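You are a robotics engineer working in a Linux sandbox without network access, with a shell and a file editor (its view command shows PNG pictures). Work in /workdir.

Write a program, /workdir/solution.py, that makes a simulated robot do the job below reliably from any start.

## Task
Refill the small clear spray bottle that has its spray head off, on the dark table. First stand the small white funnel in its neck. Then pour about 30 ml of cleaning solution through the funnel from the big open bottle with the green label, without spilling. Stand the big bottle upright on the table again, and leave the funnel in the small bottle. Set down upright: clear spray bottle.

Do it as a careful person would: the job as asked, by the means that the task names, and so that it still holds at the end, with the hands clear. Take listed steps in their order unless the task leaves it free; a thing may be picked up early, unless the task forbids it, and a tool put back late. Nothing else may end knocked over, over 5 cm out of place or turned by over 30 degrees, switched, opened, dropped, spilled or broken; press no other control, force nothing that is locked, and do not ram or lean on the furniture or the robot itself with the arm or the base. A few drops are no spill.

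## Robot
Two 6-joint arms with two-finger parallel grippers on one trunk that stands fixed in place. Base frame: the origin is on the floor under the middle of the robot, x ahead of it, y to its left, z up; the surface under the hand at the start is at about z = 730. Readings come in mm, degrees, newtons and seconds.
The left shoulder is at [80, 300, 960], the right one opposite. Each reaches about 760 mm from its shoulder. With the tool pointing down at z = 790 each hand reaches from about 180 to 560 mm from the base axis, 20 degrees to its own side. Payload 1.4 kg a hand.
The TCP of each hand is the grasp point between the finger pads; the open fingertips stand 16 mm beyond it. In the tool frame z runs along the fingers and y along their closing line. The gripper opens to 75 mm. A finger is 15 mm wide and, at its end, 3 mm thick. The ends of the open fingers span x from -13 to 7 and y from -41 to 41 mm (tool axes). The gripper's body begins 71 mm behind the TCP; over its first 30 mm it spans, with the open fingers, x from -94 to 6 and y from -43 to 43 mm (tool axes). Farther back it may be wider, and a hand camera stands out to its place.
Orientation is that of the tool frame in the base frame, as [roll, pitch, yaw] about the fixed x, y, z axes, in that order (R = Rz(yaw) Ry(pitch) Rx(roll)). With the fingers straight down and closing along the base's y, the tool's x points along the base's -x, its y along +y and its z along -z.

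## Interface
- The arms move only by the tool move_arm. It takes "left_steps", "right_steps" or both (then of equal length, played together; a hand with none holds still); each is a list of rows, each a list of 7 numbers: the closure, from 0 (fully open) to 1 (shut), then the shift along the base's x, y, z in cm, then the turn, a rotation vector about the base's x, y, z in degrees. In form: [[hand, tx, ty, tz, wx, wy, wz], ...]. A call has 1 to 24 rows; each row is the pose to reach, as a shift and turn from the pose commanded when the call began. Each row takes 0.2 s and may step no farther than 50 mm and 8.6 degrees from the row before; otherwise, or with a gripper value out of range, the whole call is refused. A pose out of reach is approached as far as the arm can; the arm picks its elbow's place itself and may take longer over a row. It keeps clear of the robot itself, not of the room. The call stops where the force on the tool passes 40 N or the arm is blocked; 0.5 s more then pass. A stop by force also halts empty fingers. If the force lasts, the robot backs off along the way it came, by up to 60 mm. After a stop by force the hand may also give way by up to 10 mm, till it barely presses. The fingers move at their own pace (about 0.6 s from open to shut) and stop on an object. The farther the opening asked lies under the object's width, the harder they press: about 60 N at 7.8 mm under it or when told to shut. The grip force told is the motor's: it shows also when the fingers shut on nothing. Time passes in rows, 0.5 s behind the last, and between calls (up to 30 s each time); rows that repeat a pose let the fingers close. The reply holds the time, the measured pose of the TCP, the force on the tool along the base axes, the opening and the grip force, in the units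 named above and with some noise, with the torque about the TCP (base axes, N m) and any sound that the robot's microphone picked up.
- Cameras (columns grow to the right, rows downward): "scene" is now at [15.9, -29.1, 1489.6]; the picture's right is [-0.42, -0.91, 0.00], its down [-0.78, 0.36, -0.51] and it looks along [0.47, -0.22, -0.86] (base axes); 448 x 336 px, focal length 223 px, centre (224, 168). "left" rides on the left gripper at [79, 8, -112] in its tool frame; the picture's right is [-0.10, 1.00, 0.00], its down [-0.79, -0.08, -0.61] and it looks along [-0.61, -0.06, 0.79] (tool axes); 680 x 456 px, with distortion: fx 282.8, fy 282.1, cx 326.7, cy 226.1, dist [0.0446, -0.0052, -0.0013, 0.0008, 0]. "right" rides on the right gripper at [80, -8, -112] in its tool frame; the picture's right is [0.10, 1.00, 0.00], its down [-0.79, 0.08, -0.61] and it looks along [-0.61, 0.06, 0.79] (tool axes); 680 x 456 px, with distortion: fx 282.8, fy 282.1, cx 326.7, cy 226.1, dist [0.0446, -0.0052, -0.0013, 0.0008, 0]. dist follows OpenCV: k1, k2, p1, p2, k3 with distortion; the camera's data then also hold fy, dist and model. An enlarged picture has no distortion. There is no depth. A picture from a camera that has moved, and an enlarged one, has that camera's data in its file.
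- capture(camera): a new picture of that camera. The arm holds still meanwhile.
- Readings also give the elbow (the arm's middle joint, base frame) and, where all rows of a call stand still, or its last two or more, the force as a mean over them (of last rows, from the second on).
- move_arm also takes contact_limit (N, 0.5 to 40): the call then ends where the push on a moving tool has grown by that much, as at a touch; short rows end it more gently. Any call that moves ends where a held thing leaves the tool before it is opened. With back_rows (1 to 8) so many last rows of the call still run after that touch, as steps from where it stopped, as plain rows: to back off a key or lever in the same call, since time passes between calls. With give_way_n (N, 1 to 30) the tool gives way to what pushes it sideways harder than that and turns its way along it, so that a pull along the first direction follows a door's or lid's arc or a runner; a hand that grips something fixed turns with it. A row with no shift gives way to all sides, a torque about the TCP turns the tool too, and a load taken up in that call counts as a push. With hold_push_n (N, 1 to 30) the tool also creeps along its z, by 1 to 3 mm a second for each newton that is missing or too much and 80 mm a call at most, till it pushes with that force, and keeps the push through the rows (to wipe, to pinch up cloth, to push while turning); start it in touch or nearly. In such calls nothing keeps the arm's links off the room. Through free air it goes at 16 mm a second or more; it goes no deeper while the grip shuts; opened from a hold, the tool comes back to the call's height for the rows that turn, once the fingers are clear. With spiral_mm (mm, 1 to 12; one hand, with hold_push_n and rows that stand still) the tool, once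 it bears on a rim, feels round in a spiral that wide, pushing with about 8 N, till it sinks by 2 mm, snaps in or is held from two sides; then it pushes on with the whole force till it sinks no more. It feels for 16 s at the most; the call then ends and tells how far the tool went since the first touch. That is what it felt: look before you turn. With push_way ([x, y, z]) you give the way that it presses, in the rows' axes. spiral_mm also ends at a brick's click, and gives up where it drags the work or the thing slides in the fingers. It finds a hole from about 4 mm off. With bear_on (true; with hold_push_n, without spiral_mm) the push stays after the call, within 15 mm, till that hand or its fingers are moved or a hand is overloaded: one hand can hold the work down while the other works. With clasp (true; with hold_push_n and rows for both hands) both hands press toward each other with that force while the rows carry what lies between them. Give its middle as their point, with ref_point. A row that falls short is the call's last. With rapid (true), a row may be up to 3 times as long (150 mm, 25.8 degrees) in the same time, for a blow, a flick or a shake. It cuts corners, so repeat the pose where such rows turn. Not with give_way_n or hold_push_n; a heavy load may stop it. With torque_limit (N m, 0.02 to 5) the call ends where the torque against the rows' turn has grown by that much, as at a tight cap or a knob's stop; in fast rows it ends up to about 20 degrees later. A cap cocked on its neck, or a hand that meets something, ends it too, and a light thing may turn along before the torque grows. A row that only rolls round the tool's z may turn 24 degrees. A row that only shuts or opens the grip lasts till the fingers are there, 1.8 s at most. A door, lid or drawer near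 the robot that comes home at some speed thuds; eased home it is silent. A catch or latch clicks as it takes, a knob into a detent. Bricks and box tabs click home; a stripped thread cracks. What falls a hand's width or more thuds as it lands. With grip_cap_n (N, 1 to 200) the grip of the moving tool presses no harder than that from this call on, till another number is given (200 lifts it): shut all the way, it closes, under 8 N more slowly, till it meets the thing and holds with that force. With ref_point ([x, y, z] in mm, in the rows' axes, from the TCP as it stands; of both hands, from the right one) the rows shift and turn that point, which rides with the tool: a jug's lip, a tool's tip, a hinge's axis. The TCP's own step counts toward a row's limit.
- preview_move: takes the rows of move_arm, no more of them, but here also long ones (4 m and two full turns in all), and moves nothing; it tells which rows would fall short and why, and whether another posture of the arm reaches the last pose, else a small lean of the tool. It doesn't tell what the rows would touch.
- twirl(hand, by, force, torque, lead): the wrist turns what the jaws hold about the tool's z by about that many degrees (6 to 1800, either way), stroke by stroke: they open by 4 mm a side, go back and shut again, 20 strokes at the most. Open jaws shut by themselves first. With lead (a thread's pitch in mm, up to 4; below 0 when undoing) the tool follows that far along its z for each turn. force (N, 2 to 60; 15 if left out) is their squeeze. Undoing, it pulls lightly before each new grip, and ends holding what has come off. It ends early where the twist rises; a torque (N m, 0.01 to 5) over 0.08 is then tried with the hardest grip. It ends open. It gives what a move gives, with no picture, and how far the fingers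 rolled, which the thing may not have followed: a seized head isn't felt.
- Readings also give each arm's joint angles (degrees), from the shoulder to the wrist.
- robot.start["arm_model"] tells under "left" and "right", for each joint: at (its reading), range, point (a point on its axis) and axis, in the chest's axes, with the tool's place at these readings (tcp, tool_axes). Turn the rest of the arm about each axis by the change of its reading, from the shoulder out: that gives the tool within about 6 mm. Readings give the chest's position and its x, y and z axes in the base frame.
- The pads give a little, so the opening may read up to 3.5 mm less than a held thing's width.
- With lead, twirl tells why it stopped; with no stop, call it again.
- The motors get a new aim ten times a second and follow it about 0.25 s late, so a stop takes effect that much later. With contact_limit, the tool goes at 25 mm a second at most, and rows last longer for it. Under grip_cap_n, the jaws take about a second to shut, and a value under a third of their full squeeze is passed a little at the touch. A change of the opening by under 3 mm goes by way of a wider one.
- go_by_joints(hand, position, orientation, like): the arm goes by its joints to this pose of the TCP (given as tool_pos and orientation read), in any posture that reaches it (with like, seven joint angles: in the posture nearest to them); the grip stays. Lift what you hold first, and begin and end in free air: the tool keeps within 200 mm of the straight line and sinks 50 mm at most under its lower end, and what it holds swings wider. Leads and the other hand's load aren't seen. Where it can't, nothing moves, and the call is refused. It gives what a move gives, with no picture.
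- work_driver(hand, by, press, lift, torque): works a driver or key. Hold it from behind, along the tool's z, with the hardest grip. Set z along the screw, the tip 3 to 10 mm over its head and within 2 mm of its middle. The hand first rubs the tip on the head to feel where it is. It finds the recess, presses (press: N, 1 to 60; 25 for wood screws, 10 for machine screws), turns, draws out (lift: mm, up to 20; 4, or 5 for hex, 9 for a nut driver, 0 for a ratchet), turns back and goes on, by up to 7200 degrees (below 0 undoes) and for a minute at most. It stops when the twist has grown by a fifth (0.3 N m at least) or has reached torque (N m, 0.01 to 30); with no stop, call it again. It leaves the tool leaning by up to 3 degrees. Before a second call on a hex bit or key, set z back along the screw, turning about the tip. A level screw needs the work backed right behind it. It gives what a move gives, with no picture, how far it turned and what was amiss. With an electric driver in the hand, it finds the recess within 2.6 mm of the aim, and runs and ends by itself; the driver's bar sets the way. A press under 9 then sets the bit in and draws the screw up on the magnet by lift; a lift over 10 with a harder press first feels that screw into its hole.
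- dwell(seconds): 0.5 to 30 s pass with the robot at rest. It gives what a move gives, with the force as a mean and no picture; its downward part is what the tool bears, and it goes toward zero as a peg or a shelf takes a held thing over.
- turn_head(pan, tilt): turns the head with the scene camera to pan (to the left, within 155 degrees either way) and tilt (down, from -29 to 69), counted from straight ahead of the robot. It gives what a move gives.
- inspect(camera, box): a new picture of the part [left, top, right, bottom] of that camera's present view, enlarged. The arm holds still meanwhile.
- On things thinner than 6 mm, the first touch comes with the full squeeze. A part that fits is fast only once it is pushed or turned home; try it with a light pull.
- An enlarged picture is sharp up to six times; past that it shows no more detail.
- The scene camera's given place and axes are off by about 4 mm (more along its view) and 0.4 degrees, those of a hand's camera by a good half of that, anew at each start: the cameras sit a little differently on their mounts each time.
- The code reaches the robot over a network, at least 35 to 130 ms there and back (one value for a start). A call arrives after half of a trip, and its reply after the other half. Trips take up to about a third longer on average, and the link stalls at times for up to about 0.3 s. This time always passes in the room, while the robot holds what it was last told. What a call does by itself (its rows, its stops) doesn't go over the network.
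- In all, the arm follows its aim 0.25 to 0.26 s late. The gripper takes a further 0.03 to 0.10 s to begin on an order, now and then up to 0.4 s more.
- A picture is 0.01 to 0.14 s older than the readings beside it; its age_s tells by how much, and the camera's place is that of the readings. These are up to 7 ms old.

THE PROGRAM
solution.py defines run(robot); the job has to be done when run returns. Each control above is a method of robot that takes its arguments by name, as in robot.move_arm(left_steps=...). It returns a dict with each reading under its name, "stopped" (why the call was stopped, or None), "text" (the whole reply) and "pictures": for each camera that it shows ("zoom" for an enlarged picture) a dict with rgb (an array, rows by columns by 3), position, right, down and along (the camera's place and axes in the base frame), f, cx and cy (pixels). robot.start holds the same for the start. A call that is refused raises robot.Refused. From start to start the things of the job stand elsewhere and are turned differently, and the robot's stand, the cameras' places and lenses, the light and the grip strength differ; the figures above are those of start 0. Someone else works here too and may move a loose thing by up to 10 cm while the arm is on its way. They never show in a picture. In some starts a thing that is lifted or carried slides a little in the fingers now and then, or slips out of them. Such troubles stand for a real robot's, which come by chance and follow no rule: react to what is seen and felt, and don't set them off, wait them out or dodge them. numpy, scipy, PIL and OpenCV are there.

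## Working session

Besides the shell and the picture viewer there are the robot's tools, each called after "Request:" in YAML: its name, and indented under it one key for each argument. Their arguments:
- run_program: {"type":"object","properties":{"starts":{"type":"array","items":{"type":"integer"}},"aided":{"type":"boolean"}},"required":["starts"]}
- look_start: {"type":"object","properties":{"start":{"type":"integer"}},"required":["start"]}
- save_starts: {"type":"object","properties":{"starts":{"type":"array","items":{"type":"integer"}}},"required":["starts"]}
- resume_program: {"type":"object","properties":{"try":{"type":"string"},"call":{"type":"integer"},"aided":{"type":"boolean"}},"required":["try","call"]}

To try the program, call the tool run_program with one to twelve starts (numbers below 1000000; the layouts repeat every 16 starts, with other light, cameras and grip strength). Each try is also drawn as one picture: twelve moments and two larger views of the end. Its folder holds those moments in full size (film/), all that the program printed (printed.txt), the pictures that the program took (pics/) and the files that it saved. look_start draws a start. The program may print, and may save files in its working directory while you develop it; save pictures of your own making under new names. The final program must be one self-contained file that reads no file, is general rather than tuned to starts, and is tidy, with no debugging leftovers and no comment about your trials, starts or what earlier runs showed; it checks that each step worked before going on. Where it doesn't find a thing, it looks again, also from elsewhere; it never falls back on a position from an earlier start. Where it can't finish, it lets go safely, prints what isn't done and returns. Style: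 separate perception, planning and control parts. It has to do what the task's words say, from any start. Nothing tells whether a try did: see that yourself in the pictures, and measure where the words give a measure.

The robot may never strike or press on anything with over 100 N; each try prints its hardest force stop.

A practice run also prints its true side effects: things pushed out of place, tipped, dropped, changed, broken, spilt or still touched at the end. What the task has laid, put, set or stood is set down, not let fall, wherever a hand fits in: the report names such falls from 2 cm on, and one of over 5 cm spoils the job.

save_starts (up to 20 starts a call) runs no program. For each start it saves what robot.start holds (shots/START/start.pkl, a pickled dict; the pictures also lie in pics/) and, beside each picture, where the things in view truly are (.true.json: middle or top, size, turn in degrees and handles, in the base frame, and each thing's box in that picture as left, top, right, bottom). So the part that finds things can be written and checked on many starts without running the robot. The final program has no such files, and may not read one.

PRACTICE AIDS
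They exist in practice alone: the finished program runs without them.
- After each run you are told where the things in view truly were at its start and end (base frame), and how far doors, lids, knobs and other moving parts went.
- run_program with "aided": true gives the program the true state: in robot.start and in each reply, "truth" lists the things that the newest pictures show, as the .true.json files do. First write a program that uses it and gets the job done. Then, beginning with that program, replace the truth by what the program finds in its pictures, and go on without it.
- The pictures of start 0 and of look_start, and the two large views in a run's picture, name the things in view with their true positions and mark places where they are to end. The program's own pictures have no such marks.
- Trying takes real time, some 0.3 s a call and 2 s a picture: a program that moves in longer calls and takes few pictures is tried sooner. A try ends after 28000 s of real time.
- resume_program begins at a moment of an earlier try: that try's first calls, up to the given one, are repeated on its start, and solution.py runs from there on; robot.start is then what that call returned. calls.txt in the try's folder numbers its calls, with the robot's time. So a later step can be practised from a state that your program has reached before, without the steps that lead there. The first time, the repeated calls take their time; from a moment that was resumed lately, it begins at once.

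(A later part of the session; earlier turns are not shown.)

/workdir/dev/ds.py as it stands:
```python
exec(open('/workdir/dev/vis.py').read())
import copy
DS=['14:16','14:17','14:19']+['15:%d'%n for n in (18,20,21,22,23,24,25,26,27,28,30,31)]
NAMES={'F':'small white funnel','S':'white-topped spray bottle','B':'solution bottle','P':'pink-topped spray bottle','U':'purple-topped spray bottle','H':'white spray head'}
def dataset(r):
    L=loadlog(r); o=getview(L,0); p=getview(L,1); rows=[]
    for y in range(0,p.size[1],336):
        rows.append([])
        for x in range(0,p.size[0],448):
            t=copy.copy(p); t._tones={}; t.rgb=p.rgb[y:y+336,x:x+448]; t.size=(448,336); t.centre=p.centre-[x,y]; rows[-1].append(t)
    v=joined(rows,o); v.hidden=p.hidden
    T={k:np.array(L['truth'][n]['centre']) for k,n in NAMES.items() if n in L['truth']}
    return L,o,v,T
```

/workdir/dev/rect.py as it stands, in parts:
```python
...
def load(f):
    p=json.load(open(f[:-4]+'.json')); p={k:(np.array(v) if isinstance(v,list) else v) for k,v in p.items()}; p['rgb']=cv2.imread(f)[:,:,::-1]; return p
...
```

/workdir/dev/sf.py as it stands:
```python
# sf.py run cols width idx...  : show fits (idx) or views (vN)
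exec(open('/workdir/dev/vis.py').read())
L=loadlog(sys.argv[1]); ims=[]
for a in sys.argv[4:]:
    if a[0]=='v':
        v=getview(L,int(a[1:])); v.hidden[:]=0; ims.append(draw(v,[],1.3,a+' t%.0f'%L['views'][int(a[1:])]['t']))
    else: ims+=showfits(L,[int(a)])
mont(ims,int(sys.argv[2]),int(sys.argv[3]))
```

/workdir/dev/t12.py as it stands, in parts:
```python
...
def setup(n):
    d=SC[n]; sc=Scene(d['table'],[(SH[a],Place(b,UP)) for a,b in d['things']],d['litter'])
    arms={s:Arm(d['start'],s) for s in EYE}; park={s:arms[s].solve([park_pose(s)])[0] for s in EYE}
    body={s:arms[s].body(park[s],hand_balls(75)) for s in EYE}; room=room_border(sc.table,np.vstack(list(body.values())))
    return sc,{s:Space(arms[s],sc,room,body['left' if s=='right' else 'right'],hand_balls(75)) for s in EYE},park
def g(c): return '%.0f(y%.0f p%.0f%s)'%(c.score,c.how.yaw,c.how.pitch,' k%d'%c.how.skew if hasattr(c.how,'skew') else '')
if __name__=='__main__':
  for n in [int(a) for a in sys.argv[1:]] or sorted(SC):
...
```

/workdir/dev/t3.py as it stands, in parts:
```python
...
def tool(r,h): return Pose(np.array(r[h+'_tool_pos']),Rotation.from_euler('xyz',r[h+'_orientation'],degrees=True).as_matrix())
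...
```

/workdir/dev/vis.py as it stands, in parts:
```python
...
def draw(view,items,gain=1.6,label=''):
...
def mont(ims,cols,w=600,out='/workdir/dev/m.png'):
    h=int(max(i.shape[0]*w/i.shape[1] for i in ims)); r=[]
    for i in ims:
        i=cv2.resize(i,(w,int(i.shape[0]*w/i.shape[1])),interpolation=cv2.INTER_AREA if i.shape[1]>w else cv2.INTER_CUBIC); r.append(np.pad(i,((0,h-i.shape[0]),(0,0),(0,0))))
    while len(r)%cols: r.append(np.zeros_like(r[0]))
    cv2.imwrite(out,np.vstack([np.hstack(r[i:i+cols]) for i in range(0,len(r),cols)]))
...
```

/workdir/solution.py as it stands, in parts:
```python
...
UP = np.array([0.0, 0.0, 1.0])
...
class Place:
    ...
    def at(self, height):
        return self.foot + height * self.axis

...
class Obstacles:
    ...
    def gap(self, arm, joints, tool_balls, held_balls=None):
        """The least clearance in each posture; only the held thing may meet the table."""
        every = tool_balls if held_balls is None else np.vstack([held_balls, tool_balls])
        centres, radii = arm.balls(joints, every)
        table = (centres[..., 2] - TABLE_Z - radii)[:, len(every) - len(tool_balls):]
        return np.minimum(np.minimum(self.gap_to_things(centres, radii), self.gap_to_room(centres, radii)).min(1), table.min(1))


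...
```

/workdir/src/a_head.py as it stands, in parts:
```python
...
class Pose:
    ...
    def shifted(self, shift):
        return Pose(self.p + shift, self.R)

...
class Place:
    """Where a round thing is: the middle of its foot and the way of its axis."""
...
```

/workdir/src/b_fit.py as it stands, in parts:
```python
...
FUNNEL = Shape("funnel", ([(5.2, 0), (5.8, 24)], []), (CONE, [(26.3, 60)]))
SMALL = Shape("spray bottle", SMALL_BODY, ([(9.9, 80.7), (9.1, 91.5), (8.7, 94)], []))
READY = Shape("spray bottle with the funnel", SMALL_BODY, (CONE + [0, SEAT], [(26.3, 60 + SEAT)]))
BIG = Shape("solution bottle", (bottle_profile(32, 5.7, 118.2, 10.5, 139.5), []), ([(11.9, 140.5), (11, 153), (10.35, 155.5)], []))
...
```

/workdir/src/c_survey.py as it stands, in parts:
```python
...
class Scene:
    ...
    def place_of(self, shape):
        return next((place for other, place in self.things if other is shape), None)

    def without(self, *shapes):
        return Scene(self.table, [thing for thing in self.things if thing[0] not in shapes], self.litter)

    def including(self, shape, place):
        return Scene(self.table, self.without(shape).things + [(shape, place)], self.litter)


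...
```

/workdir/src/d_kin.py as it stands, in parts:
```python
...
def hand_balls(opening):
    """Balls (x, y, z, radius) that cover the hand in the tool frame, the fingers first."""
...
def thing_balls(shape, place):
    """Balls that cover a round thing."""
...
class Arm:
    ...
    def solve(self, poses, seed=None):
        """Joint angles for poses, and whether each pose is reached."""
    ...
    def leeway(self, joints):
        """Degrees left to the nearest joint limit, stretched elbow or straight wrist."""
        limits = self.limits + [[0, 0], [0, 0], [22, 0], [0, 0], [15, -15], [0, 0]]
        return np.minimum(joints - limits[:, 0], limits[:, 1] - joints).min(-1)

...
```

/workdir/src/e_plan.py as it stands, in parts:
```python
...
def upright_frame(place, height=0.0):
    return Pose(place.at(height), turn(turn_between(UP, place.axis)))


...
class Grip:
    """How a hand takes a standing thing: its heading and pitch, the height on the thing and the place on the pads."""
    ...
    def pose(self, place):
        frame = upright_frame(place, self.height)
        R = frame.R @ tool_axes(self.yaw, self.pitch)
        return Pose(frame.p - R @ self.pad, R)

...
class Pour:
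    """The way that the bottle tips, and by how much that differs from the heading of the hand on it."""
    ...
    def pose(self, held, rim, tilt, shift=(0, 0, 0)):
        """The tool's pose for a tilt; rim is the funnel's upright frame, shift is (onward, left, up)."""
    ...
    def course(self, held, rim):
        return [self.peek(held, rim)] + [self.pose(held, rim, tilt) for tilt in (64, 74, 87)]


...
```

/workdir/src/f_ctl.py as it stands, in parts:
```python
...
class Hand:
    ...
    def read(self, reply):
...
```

```bash
cd /workdir && cat > dev/t13.py <<'E'
exec(open('/workdir/dev/t12.py').read().split("if __name__")[0])
n=int(sys.argv[1]); sc,sp,park=setup(n)
print([(s.name,p.foot[:2]) for s,p in sc.things])
F=sc.place_of(FUNNEL)
for s in EYE:
    S=replace(sp[s],scene=sc.without(FUNNEL)); print(s,S.arm.limits.tolist())
    for pitch in (40,50,60,70,80,90):
        for rise in (0,55,110):
            grips=[Grip(y,pitch,57,(-4,0,0)) for y in YAWS]
            q,ok=S.arm.solve([g_.pose(F).shifted(rise*UP) for g_ in grips]); gap=S.gap(q); lw=S.arm.leeway(q)
            print(pitch,rise,' '.join('%d:%.0f/%.0f'%(y,a,b) for y,a,b,o in zip(YAWS,gap,lw,ok) if o and a>-3 and b>0))
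E
OMP_NUM_THREADS=1 python3 dev/t13.py 9; OMP_NUM_THREADS=1 python3 dev/t13.py 11
```

```text
[('spray bottle', array([ 478.  , -192.31])), ('capped bottle', array([ 502.44, -270.71])), ('capped bottle', array([ 446.06, -278.53])), ('funnel', array([202.74,  -3.15])), ('solution bottle', array([ 689.95, -331.79]))]
left [[-148.0, 173.0], [-88.0, 118.0], [2.0, 175.0], [-88.0, 88.0], [2.0, 178.0], [-118.0, 118.0]]
40 0 -150:4/9
40 55 -150:12/9 -135:3/23
40 110 -150:13/9 -135:6/23 -120:2/26 -105:-0/34 -90:1/31
50 0 
50 55 -150:4/17
50 110 -150:14/17 -135:7/33 -120:2/37 -105:0/43 -90:1/40 -75:1/37 -60:3/37 -45:8/39 -30:13/43 -15:13/39 0:13/34 15:13/24 30:13/6
60 0 
60 55 -165:5/7
60 110 -165:24/7 -150:15/24 -135:8/38 -120:3/47 -105:1/52 -90:1/50 -75:2/48 -60:4/48 -45:9/49 -30:16/52 -15:23/48 0:29/41 15:23/30 30:16/13
70 0 
70 55 -165:-3/14 -30:-3/54 -15:5/55 0:6/50 15:5/35 30:-3/19
70 110 -165:23/14 -150:15/29 -135:9/35 -120:4/41 -105:1/46 -90:1/49 -75:2/51 -60:5/51 -45:9/50 -30:16/47 -15:25/43 0:35/37 15:25/31 30:16/19 45:9/4
80 0 
80 55 -30:4/49 -15:15/47 0:27/45 15:15/40 30:4/25
80 110 -180:29/4 -165:21/19 -150:13/30 -135:8/32 -120:5/34 -105:1/36 -90:1/38 -75:1/39 -60:5/39 -45:10/38 -30:17/37 -15:26/35 0:36/33 15:26/30 30:17/25 45:10/10
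90 0 
90 55 -45:1/38 -30:11/38 -15:23/39 0:36/40 15:23/40 30:11/30 45:1/15
90 110 -180:23/9 -165:18/25 -150:12/29 -135:6/28 -120:4/28 -105:2/27 -90:1/26 -75:1/26 -60:4/26 -45:9/26 -30:17/27 -15:26/27 0:36/28 15:26/29 30:17/29 45:9/15
right [[-148.0, 173.0], [-88.0, 118.0], [2.0, 175.0], [-88.0, 88.0], [2.0, 178.0], [-118.0, 118.0]]
40 0 150:4/8
40 55 135:3/23 150:12/8
40 110 90:1/30 105:-0/34 120:2/26 135:6/23 150:13/8
50 0 
50 55 150:4/16
50 110 -30:13/6 -15:13/25 0:13/34 15:13/39 30:13/42 45:8/38 60:3/36 75:1/36 90:1/39 105:0/43 120:2/36 135:7/33 150:14/16
60 0 
60 55 165:5/7
60 110 -30:16/14 -15:23/31 0:29/42 15:23/48 30:16/51 45:9/48 60:4/46 75:2/47 90:1/49 105:1/52 120:3/46 135:8/38 150:15/23 165:24/7
70 0 
70 55 -30:-3/20 -15:5/36 0:6/50 15:5/54 30:-3/52 165:-3/13
70 110 -45:9/4 -30:16/20 -15:25/32 0:35/38 15:25/43 30:16/47 45:9/50 60:5/52 75:2/51 90:1/49 105:1/46 120:4/41 135:9/35 150:15/29 165:23/13
80 0 
80 55 -30:4/25 -15:15/41 0:27/45 15:15/48 30:4/49
80 110 -180:29/4 -45:10/10 -30:17/25 -15:26/31 0:36/33 15:26/36 30:17/37 45:10/39 60:5/39 75:1/39 90:1/38 105:1/37 120:5/35 135:8/32 150:13/30 165:21/19
90 0 
90 55 -45:1/16 -30:11/31 -15:23/41 0:36/40 15:23/39 30:11/39 45:1/38
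90 110 -180:23/9 -45:9/16 -30:17/30 -15:26/29 0:36/28 15:26/28 30:17/27 45:9/27 60:4/27 75:1/27 90:1/27 105:2/27 120:4/28 135:6/29 150:12/29 165:18/24
[('solution bottle', array([ 756.6 , -228.31])), ('spray bottle', array([565.  , -80.03])), ('funnel', array([589.12,  39.13])), ('capped bottle', array([ 628.62, -230.05])), ('capped bottle', array([ 686.44, -221.56]))]
left [[-148.0, 173.0], [-88.0, 118.0], [2.0, 175.0], [-88.0, 88.0], [2.0, 178.0], [-118.0, 118.0]]
40 0 -90:39/8 -75:39/33 -60:39/43 -45:39/56 -30:39/64 -15:39/63 0:39/49 15:28/38 30:22/28
40 55 -75:78/33 -60:69/43 -45:62/56 -30:58/62 -15:58/61 0:57/49 15:54/38 30:54/23
40 110 -75:93/28 -60:94/43 -45:88/54 -30:84/57 -15:84/56 0:86/49 15:90/38 30:80/12
50 0 -75:41/25 -60:41/39 -45:41/46 -30:41/49 -15:41/48 0:40/43 15:31/33 30:29/11
50 55 -75:78/18 -60:70/34 -45:62/43 -30:58/46 -15:58/45 0:58/39 15:58/28
50 110 -60:93/25 -45:88/35 -30:84/39 -15:83/38 0:85/31 15:86/17
60 0 -60:41/16 -45:41/25 -30:41/28 -15:41/27 0:40/21 15:36/8
60 55 -60:69/5 -45:63/17 -30:59/21 -15:58/20 0:59/13
60 110 -30:79/5 -15:76/2
70 0 
70 55 
70 110 
80 0 
80 55 
80 110 
90 0 
90 55 
90 110 
right [[-148.0, 173.0], [-88.0, 118.0], [2.0, 175.0], [-88.0, 88.0], [2.0, 178.0], [-118.0, 118.0]]
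40 0 -15:39/15 0:39/36 15:28/45 30:22/48 45:25/47 60:7/40
40 55 -15:58/8 0:57/32 15:54/42 30:54/46 45:43/44 60:16/37 75:2/20
40 110 0:86/25 15:90/36 30:96/40 45:77/39 60:62/30 75:56/8
50 0 0:40/12 15:31/25 30:29/29 45:36/27 60:4/18
50 55 0:58/1 15:58/19 30:60/24 45:55/22 60:34/11
50 110 15:74/4 30:81/12 45:78/9
60 0 
60 55 
60 110 
70 0 
70 55 
70 110 
80 0 
80 55 
80 110 
90 0 
90 55 
90 110 
```

```bash
cd /workdir && ls shots/9 shots/11 shots/11/pics; python3 - <<'E'
import json,glob
for n in (9,11,6,2,4):
    for f in glob.glob(f'/workdir/shots/{n}/pics/*scene*.true.json'):
        d=json.load(open(f))
        print(n,[(t['name'],t.get('centre',t.get('top'))) for t in (d if isinstance(d,list) else d['things'])])
E
```

```text
shots/11:
pics
start.pkl

shots/11/pics:
000_left.json
000_left.png
000_left.true.json
000_right.json
000_right.png
000_right.true.json
000_scene.json
000_scene.png
000_scene.true.json

shots/9:
pics
start.pkl
9 [('small white funnel', [203.0, -4.0, 760.0]), ('white-topped spray bottle', [481.0, -194.0, 777.0]), ('solution bottle', [693.0, -333.0, 808.0]), ('dark table', [600.0, 192.0, 730.0]), ('pink spray button', [449.0, -281.0, 837.0]), ('pink spray head', [449.0, -281.0, 805.0]), ('purple spray button', [506.0, -273.0, 837.0]), ('white spray button', [316.0, -287.0, 740.0]), ('white spray head', [344.0, -273.0, 740.0]), ('purple spray head', [506.0, -273.0, 805.0]), ('pink-topped spray bottle', [449.0, -281.0, 776.0]), ('dip tube of the white head', [390.0, -251.0, 736.0]), ('dip tube of the pink head', [452.0, -279.0, 756.0]), ('purple-topped spray bottle', [506.0, -273.0, 776.0]), ('dip tube of the purple head', [502.0, -275.0, 756.0]), ('blue spray button', [470.0, 550.0, 837.0])]
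11 [('small white funnel', [588.0, 36.0, 760.0]), ('white-topped spray bottle', [564.0, -82.0, 777.0]), ('solution bottle', [753.0, -231.0, 808.0]), ('dark table', [600.0, 242.0, 730.0]), ('blue spray button', [470.0, 600.0, 837.0]), ('blue spray head', [470.0, 600.0, 805.0]), ('white spray button', [522.0, -310.0, 740.0]), ('pink spray button', [625.0, -231.0, 837.0]), ('white spray head', [552.0, -302.0, 740.0]), ('pink spray head', [625.0, -231.0, 805.0]), ('blue-topped spray bottle', [470.0, 600.0, 776.0]), ('pink-topped spray bottle', [625.0, -231.0, 776.0])]
6 [('small white funnel', [288.0, -67.0, 760.0]), ('white-topped spray bottle', [242.0, -213.0, 777.0]), ('solution bottle', [680.0, -210.0, 808.0]), ('dark table', [600.0, 292.0, 730.0]), ('pink spray head', [423.0, -181.0, 805.0]), ('purple spray button', [480.0, -173.0, 837.0]), ('purple spray head', [480.0, -173.0, 805.0]), ('pink-topped spray bottle', [423.0, -181.0, 776.0]), ('dip tube of the pink head', [426.0, -179.0, 756.0]), ('white spray button', [176.0, -115.0, 740.0]), ('purple-topped spray bottle', [480.0, -173.0, 776.0]), ('dip tube of the purple head', [476.0, -175.0, 756.0]), ('blue spray button', [470.0, 650.0, 837.0]), ('blue spray head', [470.0, 650.0, 805.0])]
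2 [('small white funnel', [274.0, 26.0, 760.0]), ('white-topped spray bottle', [422.0, -76.0, 777.0]), ('solution bottle', [780.0, -278.0, 808.0]), ('dark table', [600.0, 242.0, 730.0]), ('white spray button', [427.0, -219.0, 740.0]), ('pink spray button', [533.0, -151.0, 837.0]), ('white spray head', [457.0, -208.0, 740.0]), ('pink spray head', [533.0, -151.0, 805.0]), ('blue spray button', [470.0, 600.0, 837.0]), ('blue spray head', [470.0, 600.0, 805.0]), ('pink-topped spray bottle', [533.0, -151.0, 776.0]), ('dip tube of the white head', [504.0, -188.0, 736.0]), ('purple spray button', [589.0, -142.0, 837.0]), ('dip tube of the pink head', [536.0, -149.0, 756.0]), ('purple spray head', [589.0, -142.0, 805.0]), ('blue-topped spray bottle', [470.0, 600.0, 776.0])]
4 [('small white funnel', [348.0, -4.0, 760.0]), ('white-topped spray bottle', [494.0, -319.0, 777.0]), ('solution bottle', [787.0, -275.0, 808.0]), ('dark table', [600.0, 192.0, 730.0]), ('pink spray button', [533.0, -227.0, 837.0]), ('white spray button', [420.0, -278.0, 740.0]), ('pink spray head', [533.0, -227.0, 805.0]), ('white spray head', [449.0, -268.0, 740.0]), ('blue spray button', [470.0, 550.0, 837.0]), ('dip tube of the white head', [499.0, -254.0, 739.0]), ('purple spray button', [589.0, -218.0, 837.0]), ('pink-topped spray bottle', [533.0, -227.0, 776.0]), ('blue spray head', [470.0, 550.0, 805.0]), ('purple spray head', [589.0, -218.0, 805.0]), ('dip tube of the pink head', [536.0, -225.0, 756.0]), ('blue-topped spray bottle', [470.0, 550.0, 776.0])]
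```

```bash
cd /workdir && ls runs/015_start25 runs/015_start25/film | head -40; python3 - <<'E'
exec(open('/workdir/dev/ds.py').read())
L,o,v,T=dataset('15:25')
o.hidden[:]=0; v.hidden[:]=0
mont([draw(o,[],1.2),draw(v,[],1.2)],2,900)
E
```

```text
runs/015_start25:
calls.txt
film
film.png
log.pkl
pics
printed.txt
solution.py

runs/015_start25/film:
00_0s.png
01_0s.png
02_0s.png
03_6s.png
04_6s.png
05_6s.png
06_6s.png
07_6s.png
08_6s.png
09_8s.png
10_8s.png
11_8s.png
```

View /workdir/dev/m.png

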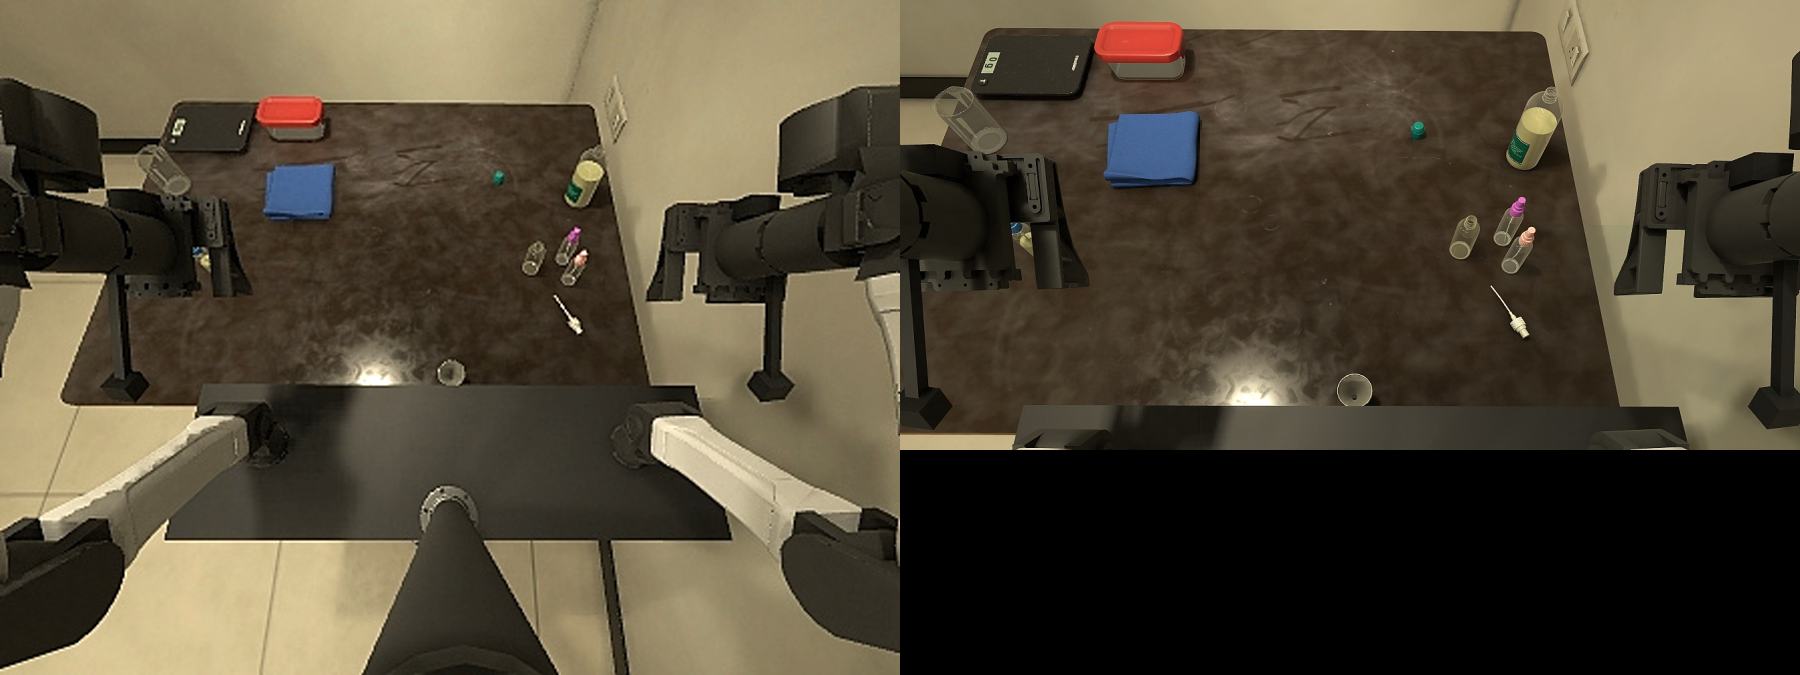

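```bash
cd /workdir && cat > dev/t14.py <<'E'
exec(open('/workdir/dev/t12.py').read().split("if __name__")[0])
for n in map(int,sys.argv[1:]):
  sc,sp,park=setup(n)
  print(n,[(s.name,p.foot[:2]) for s,p in sc.things])
  B=sc.place_of(BIG)
  for s in EYE:
    S=replace(sp[s],scene=sc.without(BIG,FUNNEL)); Y=np.arange(-180,180,5)
    for pitch,H in ((5,105),(12,96),(18,88),(25,78),(25,100),(33,74),(33,100),(40,100),(30,147),(40,147),(50,147)):
            grips=[Grip(y,pitch,H,(-3,0,2)) for y in Y]
            q,ok=S.arm.solve([g_.pose(B) for g_ in grips]); gap=S.gap(q); lw=S.arm.leeway(q)
            t=' '.join('%d:%.0f/%.0f'%(y,a,b) for y,a,b,o in zip(Y,gap,lw,ok) if o)
            if t: print(s,pitch,H,t)
print(S.arm.pivots,S.arm.zero,S.arm.tool.p)
E
OMP_NUM_THREADS=1 python3 dev/t14.py 11 2 4
```

```text
11 [('solution bottle', array([ 756.6 , -228.31])), ('spray bottle', array([565.  , -80.03])), ('funnel', array([589.12,  39.13])), ('capped bottle', array([ 628.62, -230.05])), ('capped bottle', array([ 686.44, -221.56]))]
right 5 105 -40:-13/10 -35:-11/22 -30:-11/28 -25:-11/34 -20:-10/40 -15:-11/43 -10:-18/43 -5:-29/41 0:-40/41 5:-32/40 10:-21/41 15:-11/41 20:-13/42 25:-11/44 30:-13/41 35:-13/36 40:-13/30 45:-13/24 50:-13/15 55:-10/-6
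right 12 96 -40:-15/0 -35:-13/16 -30:-11/25 -25:-11/32 -20:-10/36 -15:-11/40 -10:-15/43 -5:-25/45 0:-32/46 5:-28/47 10:-18/46 15:-14/45 20:-19/44 25:-15/41 30:-16/38 35:-16/33 40:-16/28 45:-16/20 50:-16/8
right 18 88 -35:-14/6 -30:-10/18 -25:-10/26 -20:-10/31 -15:-10/35 -10:-12/38 -5:-21/40 0:-26/42 5:-24/42 10:-15/42 15:-11/41 20:-13/39 25:-14/36 30:-14/33 35:-19/28 40:-19/21 45:-19/11
right 25 78 -30:-11/1 -25:-11/14 -20:-11/21 -15:-11/26 -10:-11/30 -5:-17/32 0:-26/33 5:-19/34 10:-12/34 15:-11/33 20:-11/31 25:-15/28 30:-17/23 35:-17/17 40:-22/7
right 25 100 -30:4/0 -25:8/14 -20:11/21 -15:1/26 -10:-9/30 -5:-17/32 0:-22/34 5:-19/34 10:-12/34 15:-2/33 20:3/31 25:-0/28 30:-2/23 35:-2/17 40:-6/7
right 33 74 -20:-5/-10 -15:-5/6 -10:-7/13 -5:-15/16 0:-21/18 5:-18/19 10:-10/19 15:-5/17 20:-7/14 25:-13/9 30:-14/-1
right 33 100 -15:2/4 -10:-7/11 -5:-15/15 0:-19/17 5:-17/18 10:-10/18 15:-1/16 20:9/13 25:6/7 30:5/-6
right 30 147 -20:17/-1 -15:7/10 -10:-0/15 -5:-5/19 0:-7/21 5:-6/22 10:-2/21 15:5/20 20:14/17 25:24/12 30:34/4
2 [('spray bottle', array([424.62, -74.68])), ('solution bottle', array([ 782.29, -276.93])), ('capped bottle', array([ 536.65, -150.11])), ('funnel', array([278.08,  27.66])), ('capped bottle', array([ 593.07, -140.95]))]
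right 5 105 -35:1/8 -30:1/19 -25:1/25 -20:1/30 -15:1/34 -10:1/37 -5:1/38 0:1/39 5:1/39 10:1/38 15:1/36 20:1/33 25:1/29 30:1/24 35:1/16 40:1/4
right 12 96 -35:8/-5 -30:8/13 -25:8/21 -20:8/26 -15:8/30 -10:8/33 -5:8/34 0:8/35 5:8/35 10:8/34 15:8/32 20:8/29 25:8/25 30:8/19 35:8/10
right 18 88 -30:15/-2 -25:15/12 -20:15/19 -15:15/23 -10:15/27 -5:15/28 0:15/29 5:15/29 10:15/28 15:15/26 20:15/22 25:15/17 30:15/9
right 25 78 -20:23/1 -15:23/10 -10:23/14 -5:23/17 0:23/18 5:23/18 10:23/16 15:23/13 20:23/8 25:23/-4
right 25 100 -20:45/1 -15:45/10 -10:45/14 -5:45/17 0:45/18 5:45/18 10:45/16 15:45/13 20:45/8 25:45/-4
4 [('capped bottle', array([ 585.91, -218.7 ])), ('solution bottle', array([ 783.67, -276.05])), ('spray bottle', array([ 489.64, -319.22])), ('capped bottle', array([ 529.72, -227.6 ])), ('funnel', array([345.34,  -3.37]))]
right 5 105 -35:1/6 -30:1/17 -25:1/24 -20:1/30 -15:1/33 -10:1/36 -5:1/38 0:1/38 5:1/38 10:1/37 15:1/35 20:1/32 25:1/28 30:1/23 35:1/15 40:1/1
right 12 96 -30:8/11 -25:8/19 -20:8/25 -15:8/29 -10:8/32 -5:8/34 0:8/34 5:8/34 10:8/33 15:8/31 20:8/28 25:8/24 30:8/18 35:8/8
right 18 88 -30:15/-10 -25:15/10 -20:15/18 -15:15/22 -10:15/26 -5:15/27 0:15/28 5:15/28 10:15/27 15:15/25 20:15/21 25:15/16 30:15/8
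right 25 78 -20:17/-3 -15:16/8 -10:19/13 -5:23/15 0:23/17 5:23/17 10:23/15 15:23/12 20:23/6 25:23/-10
right 25 100 -20:17/-3 -15:16/8 -10:19/13 -5:25/16 0:34/17 5:44/17 10:45/15 15:45/12 20:45/6 25:40/-10
[[  60.  -299.9  919.1]
 [  79.7 -303.2  960. ]
 [  91.3 -305.2 1223.7]
 [ 334.8 -346.9 1274.8]
 [ 374.1 -353.6 1201.1]
 [ 335.4 -346.8 1165.5]] [ -9.71   2.55  89.52  87.59  89.69 -10.25] [ 292.3 -346.6 1034.2]
```

```bash
cd /workdir && cat > dev/t15.py <<'E'
exec(open('/workdir/dev/t12.py').read().split("if __name__")[0])
sc,sp,park=setup(9); F=sc.place_of(FUNNEL); s='right'
S=replace(sp[s],scene=sc.without(FUNNEL))
for pitch in (85,90,95,100,105,110):
  for H in (57,63):
    Y=np.arange(-45,50,15); grips=[Grip(y,pitch,H,(-4,0,0)) for y in Y]
    q,ok=S.arm.solve([g_.pose(F) for g_ in grips]); gap=S.gap(q); lw=S.arm.leeway(q)
    sm=sc.place_of(SMALL); tip=Place(sm.at(140),UP)
    q2,ok2=S.arm.solve([g_.pose(tip) for g_ in [Grip(y,pitch,H,(-4,0,0)) for y in YAWS]])
    print(pitch,H,' '.join('%d:%.0f/%.0f'%(y,a,b) for y,a,b,o in zip(Y,gap,lw,ok) if o),'| seat',' '.join('%d:%.0f'%(y,b) for y,b,o in zip(YAWS,S.arm.leeway(q2),ok2) if o))
sc,sp,park=setup(6); sc2=sc.without(FUNNEL,SMALL).including(READY,sc.place_of(SMALL)); rim=upright_frame(sc2.place_of(READY),128)
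for pitch,H in BIG_HOLDS[:2]:
  held=Grip(0,pitch,H,(-3,0,2)).held()
  S=replace(sp['right'],scene=sc2.without(BIG),hand=hand_balls(62),held=thing_balls(BIG,held),target=READY)
  for skew in (-45,-30,-15,15,30,45):
    for yaw in YAWS:
        q,ok=S.arm.solve(Pour(yaw,skew,pitch).course(held,rim))
        if ok[1:].all() and S.gap(q)[1:].min()>0: print(pitch,skew,yaw,ok[0],S.gap(q).round(),S.arm.leeway(q).round())
E
OMP_NUM_THREADS=1 python3 dev/t15.py
```

```text
85 57 -45:-19/13 -30:-19/28 -15:-19/43 0:-19/54 15:-19/55 30:-19/55 45:-19/56 | seat -105:2 -90:12 -75:12 -60:12 -45:13 -30:13 -15:13 0:13 15:13 30:13 45:13 60:13 75:13 90:12 105:12 120:12 135:0
85 63 -45:-13/13 -30:-13/28 -15:-13/43 0:-13/53 15:-13/54 30:-13/54 45:-13/54 | seat -105:2 -90:10 -75:11 -60:11 -45:11 -30:12 -15:12 0:12 15:12 30:12 45:12 60:12 75:11 90:11 105:11 120:10 135:0
90 57 -45:-11/16 -30:-11/31 -15:-11/45 0:-11/51 15:-11/50 30:-11/49 45:-11/49 | seat -105:3 -90:14 -75:12 -60:10 -45:8 -30:6 -15:5 0:4 15:3 30:4 45:5 60:6 75:8 90:10 105:12 120:14 135:2
90 63 -45:-5/16 -30:-5/31 -15:-5/45 0:-5/50 15:-5/49 30:-5/48 45:-5/48 | seat -105:3 -90:12 -75:11 -60:9 -45:7 -30:5 -15:3 0:2 15:1 30:2 45:3 60:5 75:7 90:9 105:11 120:13 135:2
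95 57 -45:-4/18 -30:-4/33 -15:-4/48 0:-4/48 15:-4/45 30:-4/44 45:-4/42 | seat -105:5 -90:16 -75:12 -60:8 -45:3 75:4 90:8 105:12 120:16 135:4
95 63 -45:2/18 -30:2/33 -15:2/48 0:2/47 15:2/44 30:2/42 45:2/41 | seat -105:5 -90:14 -75:11 -60:6 -45:2 75:2 90:7 105:11 120:15 135:4
100 57 -45:3/20 -30:3/36 -15:3/49 0:3/44 15:3/41 30:3/38 45:3/36 | seat -105:7 -90:18 -75:11 -60:5 90:5 105:12 120:18 135:6
100 63 -45:7/20 -30:9/36 -15:9/48 0:9/43 15:9/40 30:9/37 45:7/35 | seat -105:7 -90:16 -75:10 -60:3 90:4 105:11 120:17 135:6
105 57 -45:9/23 -30:8/38 -15:8/47 0:8/41 15:8/36 30:8/32 45:9/29 | seat -105:8 -90:19 -75:11 -60:2 90:3 105:12 120:20 135:7
105 63 -45:10/23 -30:14/38 -15:14/45 0:14/40 15:14/35 30:14/31 45:10/28 | seat -105:8 -90:18 -75:10 -60:0 90:1 105:10 120:18 135:7
110 57 -45:12/25 -30:13/41 -15:13/44 0:13/37 15:13/30 30:13/26 45:12/22 | seat -105:10 -90:20 -75:10 105:11 120:21 135:8
110 63 -45:11/25 -30:19/41 -15:19/43 0:19/36 15:19/29 30:19/25 45:11/21 | seat -105:10 -90:19 -75:9 105:10 120:20 135:8
25 -45 90 True [-6. 11. 13. 11.] [0. 3. 5. 1.]
25 -45 105 False [ 8. 31. 13. 11.] [0. 2. 5. 2.]
25 -45 120 False [17. 32. 13. 11.] [0. 2. 7. 4.]
25 -30 90 True [-6.  1. 21. 22.] [ 7. 12. 15. 10.]
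25 -30 105 True [-6. 25. 24. 22.] [ 6. 12. 16. 12.]
25 -30 120 True [ 6. 42. 24. 22.] [ 5.  6. 15. 15.]
25 -15 -75 True [61.  8.  5.  5.] [25.  5. 11. 18.]
25 -15 105 True [-10.  11.  30.  30.] [ 9. 20. 26. 23.]
25 -15 120 True [-5. 37. 34. 32.] [ 9.  8. 17. 27.]
25 15 -75 True [-6.  6.  6.  5.] [ 2.  0.  9. 19.]
25 15 75 True [30.  8.  5.  5.] [40. 26. 26. 31.]
25 15 135 True [24. 19. 32. 20.] [21.  1.  6. 12.]
33 -30 75 True [-17.   2.   7.   5.] [10. 15. 16.  9.]
33 -30 90 True [-6. 16. 13. 11.] [ 8. 14. 16. 10.]
33 -30 105 True [-6. 31. 13. 11.] [ 7. 15. 18. 13.]
33 -30 120 True [ 6. 35. 13. 11.] [ 8.  9. 18. 18.]
33 -15 -75 True [61.  8.  5.  5.] [29. 11. 17. 20.]
33 -15 75 True [-31.   6.   6.   5.] [15. 22. 24. 16.]
33 -15 90 True [-17.  10.  23.  21.] [12. 23. 25. 19.]
33 -15 105 True [-9. 24. 23. 21.] [11. 24. 28. 23.]
33 -15 120 True [-10.  43.  23.  21.] [11. 12. 21. 29.]
33 15 -75 True [-14.   6.   6.   5.] [ 9.  4. 12. 23.]
33 15 75 True [44.  8.  5.  5.] [36. 28. 29. 28.]
33 15 90 True [54. 12. 19. 19.] [39. 27. 26. 31.]
33 15 105 True [61.  6. 21. 19.] [41. 27. 24. 27.]
33 15 120 True [47. 12. 23. 21.] [36. 23. 23. 22.]
33 15 135 True [24. 29. 23. 18.] [25.  6. 11. 17.]
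33 30 -75 True [-6.  8.  7.  5.] [ 8.  1. 10. 22.]
33 30 90 True [47.  1.  7. 11.] [39. 20. 19. 24.]
33 30 105 True [43.  3.  6. 11.] [38. 18. 15. 18.]
```

```bash
cd /workdir && cat > dev/t15.py <<'E'
exec(open('/workdir/dev/t12.py').read().split("if __name__")[0])
sc,sp,park=setup(9); F=sc.place_of(FUNNEL)
for s in EYE:
 S=replace(sp[s],scene=sc.without(FUNNEL),hand=hand_balls(70))
 for pitch in (20,25,30,35,40,45):
  for H in (57,):
    Y=np.arange(-180,180,5); grips=[Grip(y,pitch,H,(-4,0,0)) for y in Y]
    q,ok=S.arm.solve([g_.pose(F) for g_ in grips]); gap=S.gap(q); lw=S.arm.leeway(q)
    print(s,pitch,H,' '.join('%d:%.0f/%.0f'%(y,a,b) for y,a,b,o in zip(Y,gap,lw,ok) if o and a>0)); print('    ',[q[i].round() for i in range(len(Y)) if ok[i] and abs(Y[i])==150])
E
OMP_NUM_THREADS=1 python3 dev/t15.py
```

```text
left 20 57 
     []
left 25 57 -140:0/9 -135:0/8 -130:0/8 -125:0/9 -120:0/10
     []
left 30 57 -145:13/6 -140:10/14 -135:7/13 -130:4/13 -125:1/14
     []
left 35 57 -150:12/4 -145:8/11 -140:5/18 -135:2/18
     [array([  46.,   40.,  108.,   51.,   37., -114.])]
left 40 57 -155:9/2 -150:5/9 -145:2/16
     [array([  48.,   37.,  111.,   47.,   42., -109.])]
left 45 57 -160:5/1 -155:1/7
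     [array([  50.,   34.,  113.,   43.,   46., -105.])]
right 20 57 
     []
right 25 57 120:0/10 125:0/9 130:0/8 135:0/8 140:0/7
     []
right 30 57 125:1/14 130:4/13 135:7/13 140:10/13 145:13/4
     []
right 35 57 135:2/18 140:5/18 145:8/10 150:12/3
     [array([  45.,   40.,  109.,   51.,   38., -115.])]
right 40 57 145:2/15 150:5/8 155:9/1
     [array([  47.,   36.,  112.,   47.,   42., -110.])]
right 45 57 155:1/6 160:5/0
     [array([  49.,   34.,  114.,   43.,   46., -106.])]
```

```bash
cd /workdir && python3 dev/sf.py 12 4 470 v0 v9 v10 v11 v12 v13 v15 v17
```

```text
(no output)
```

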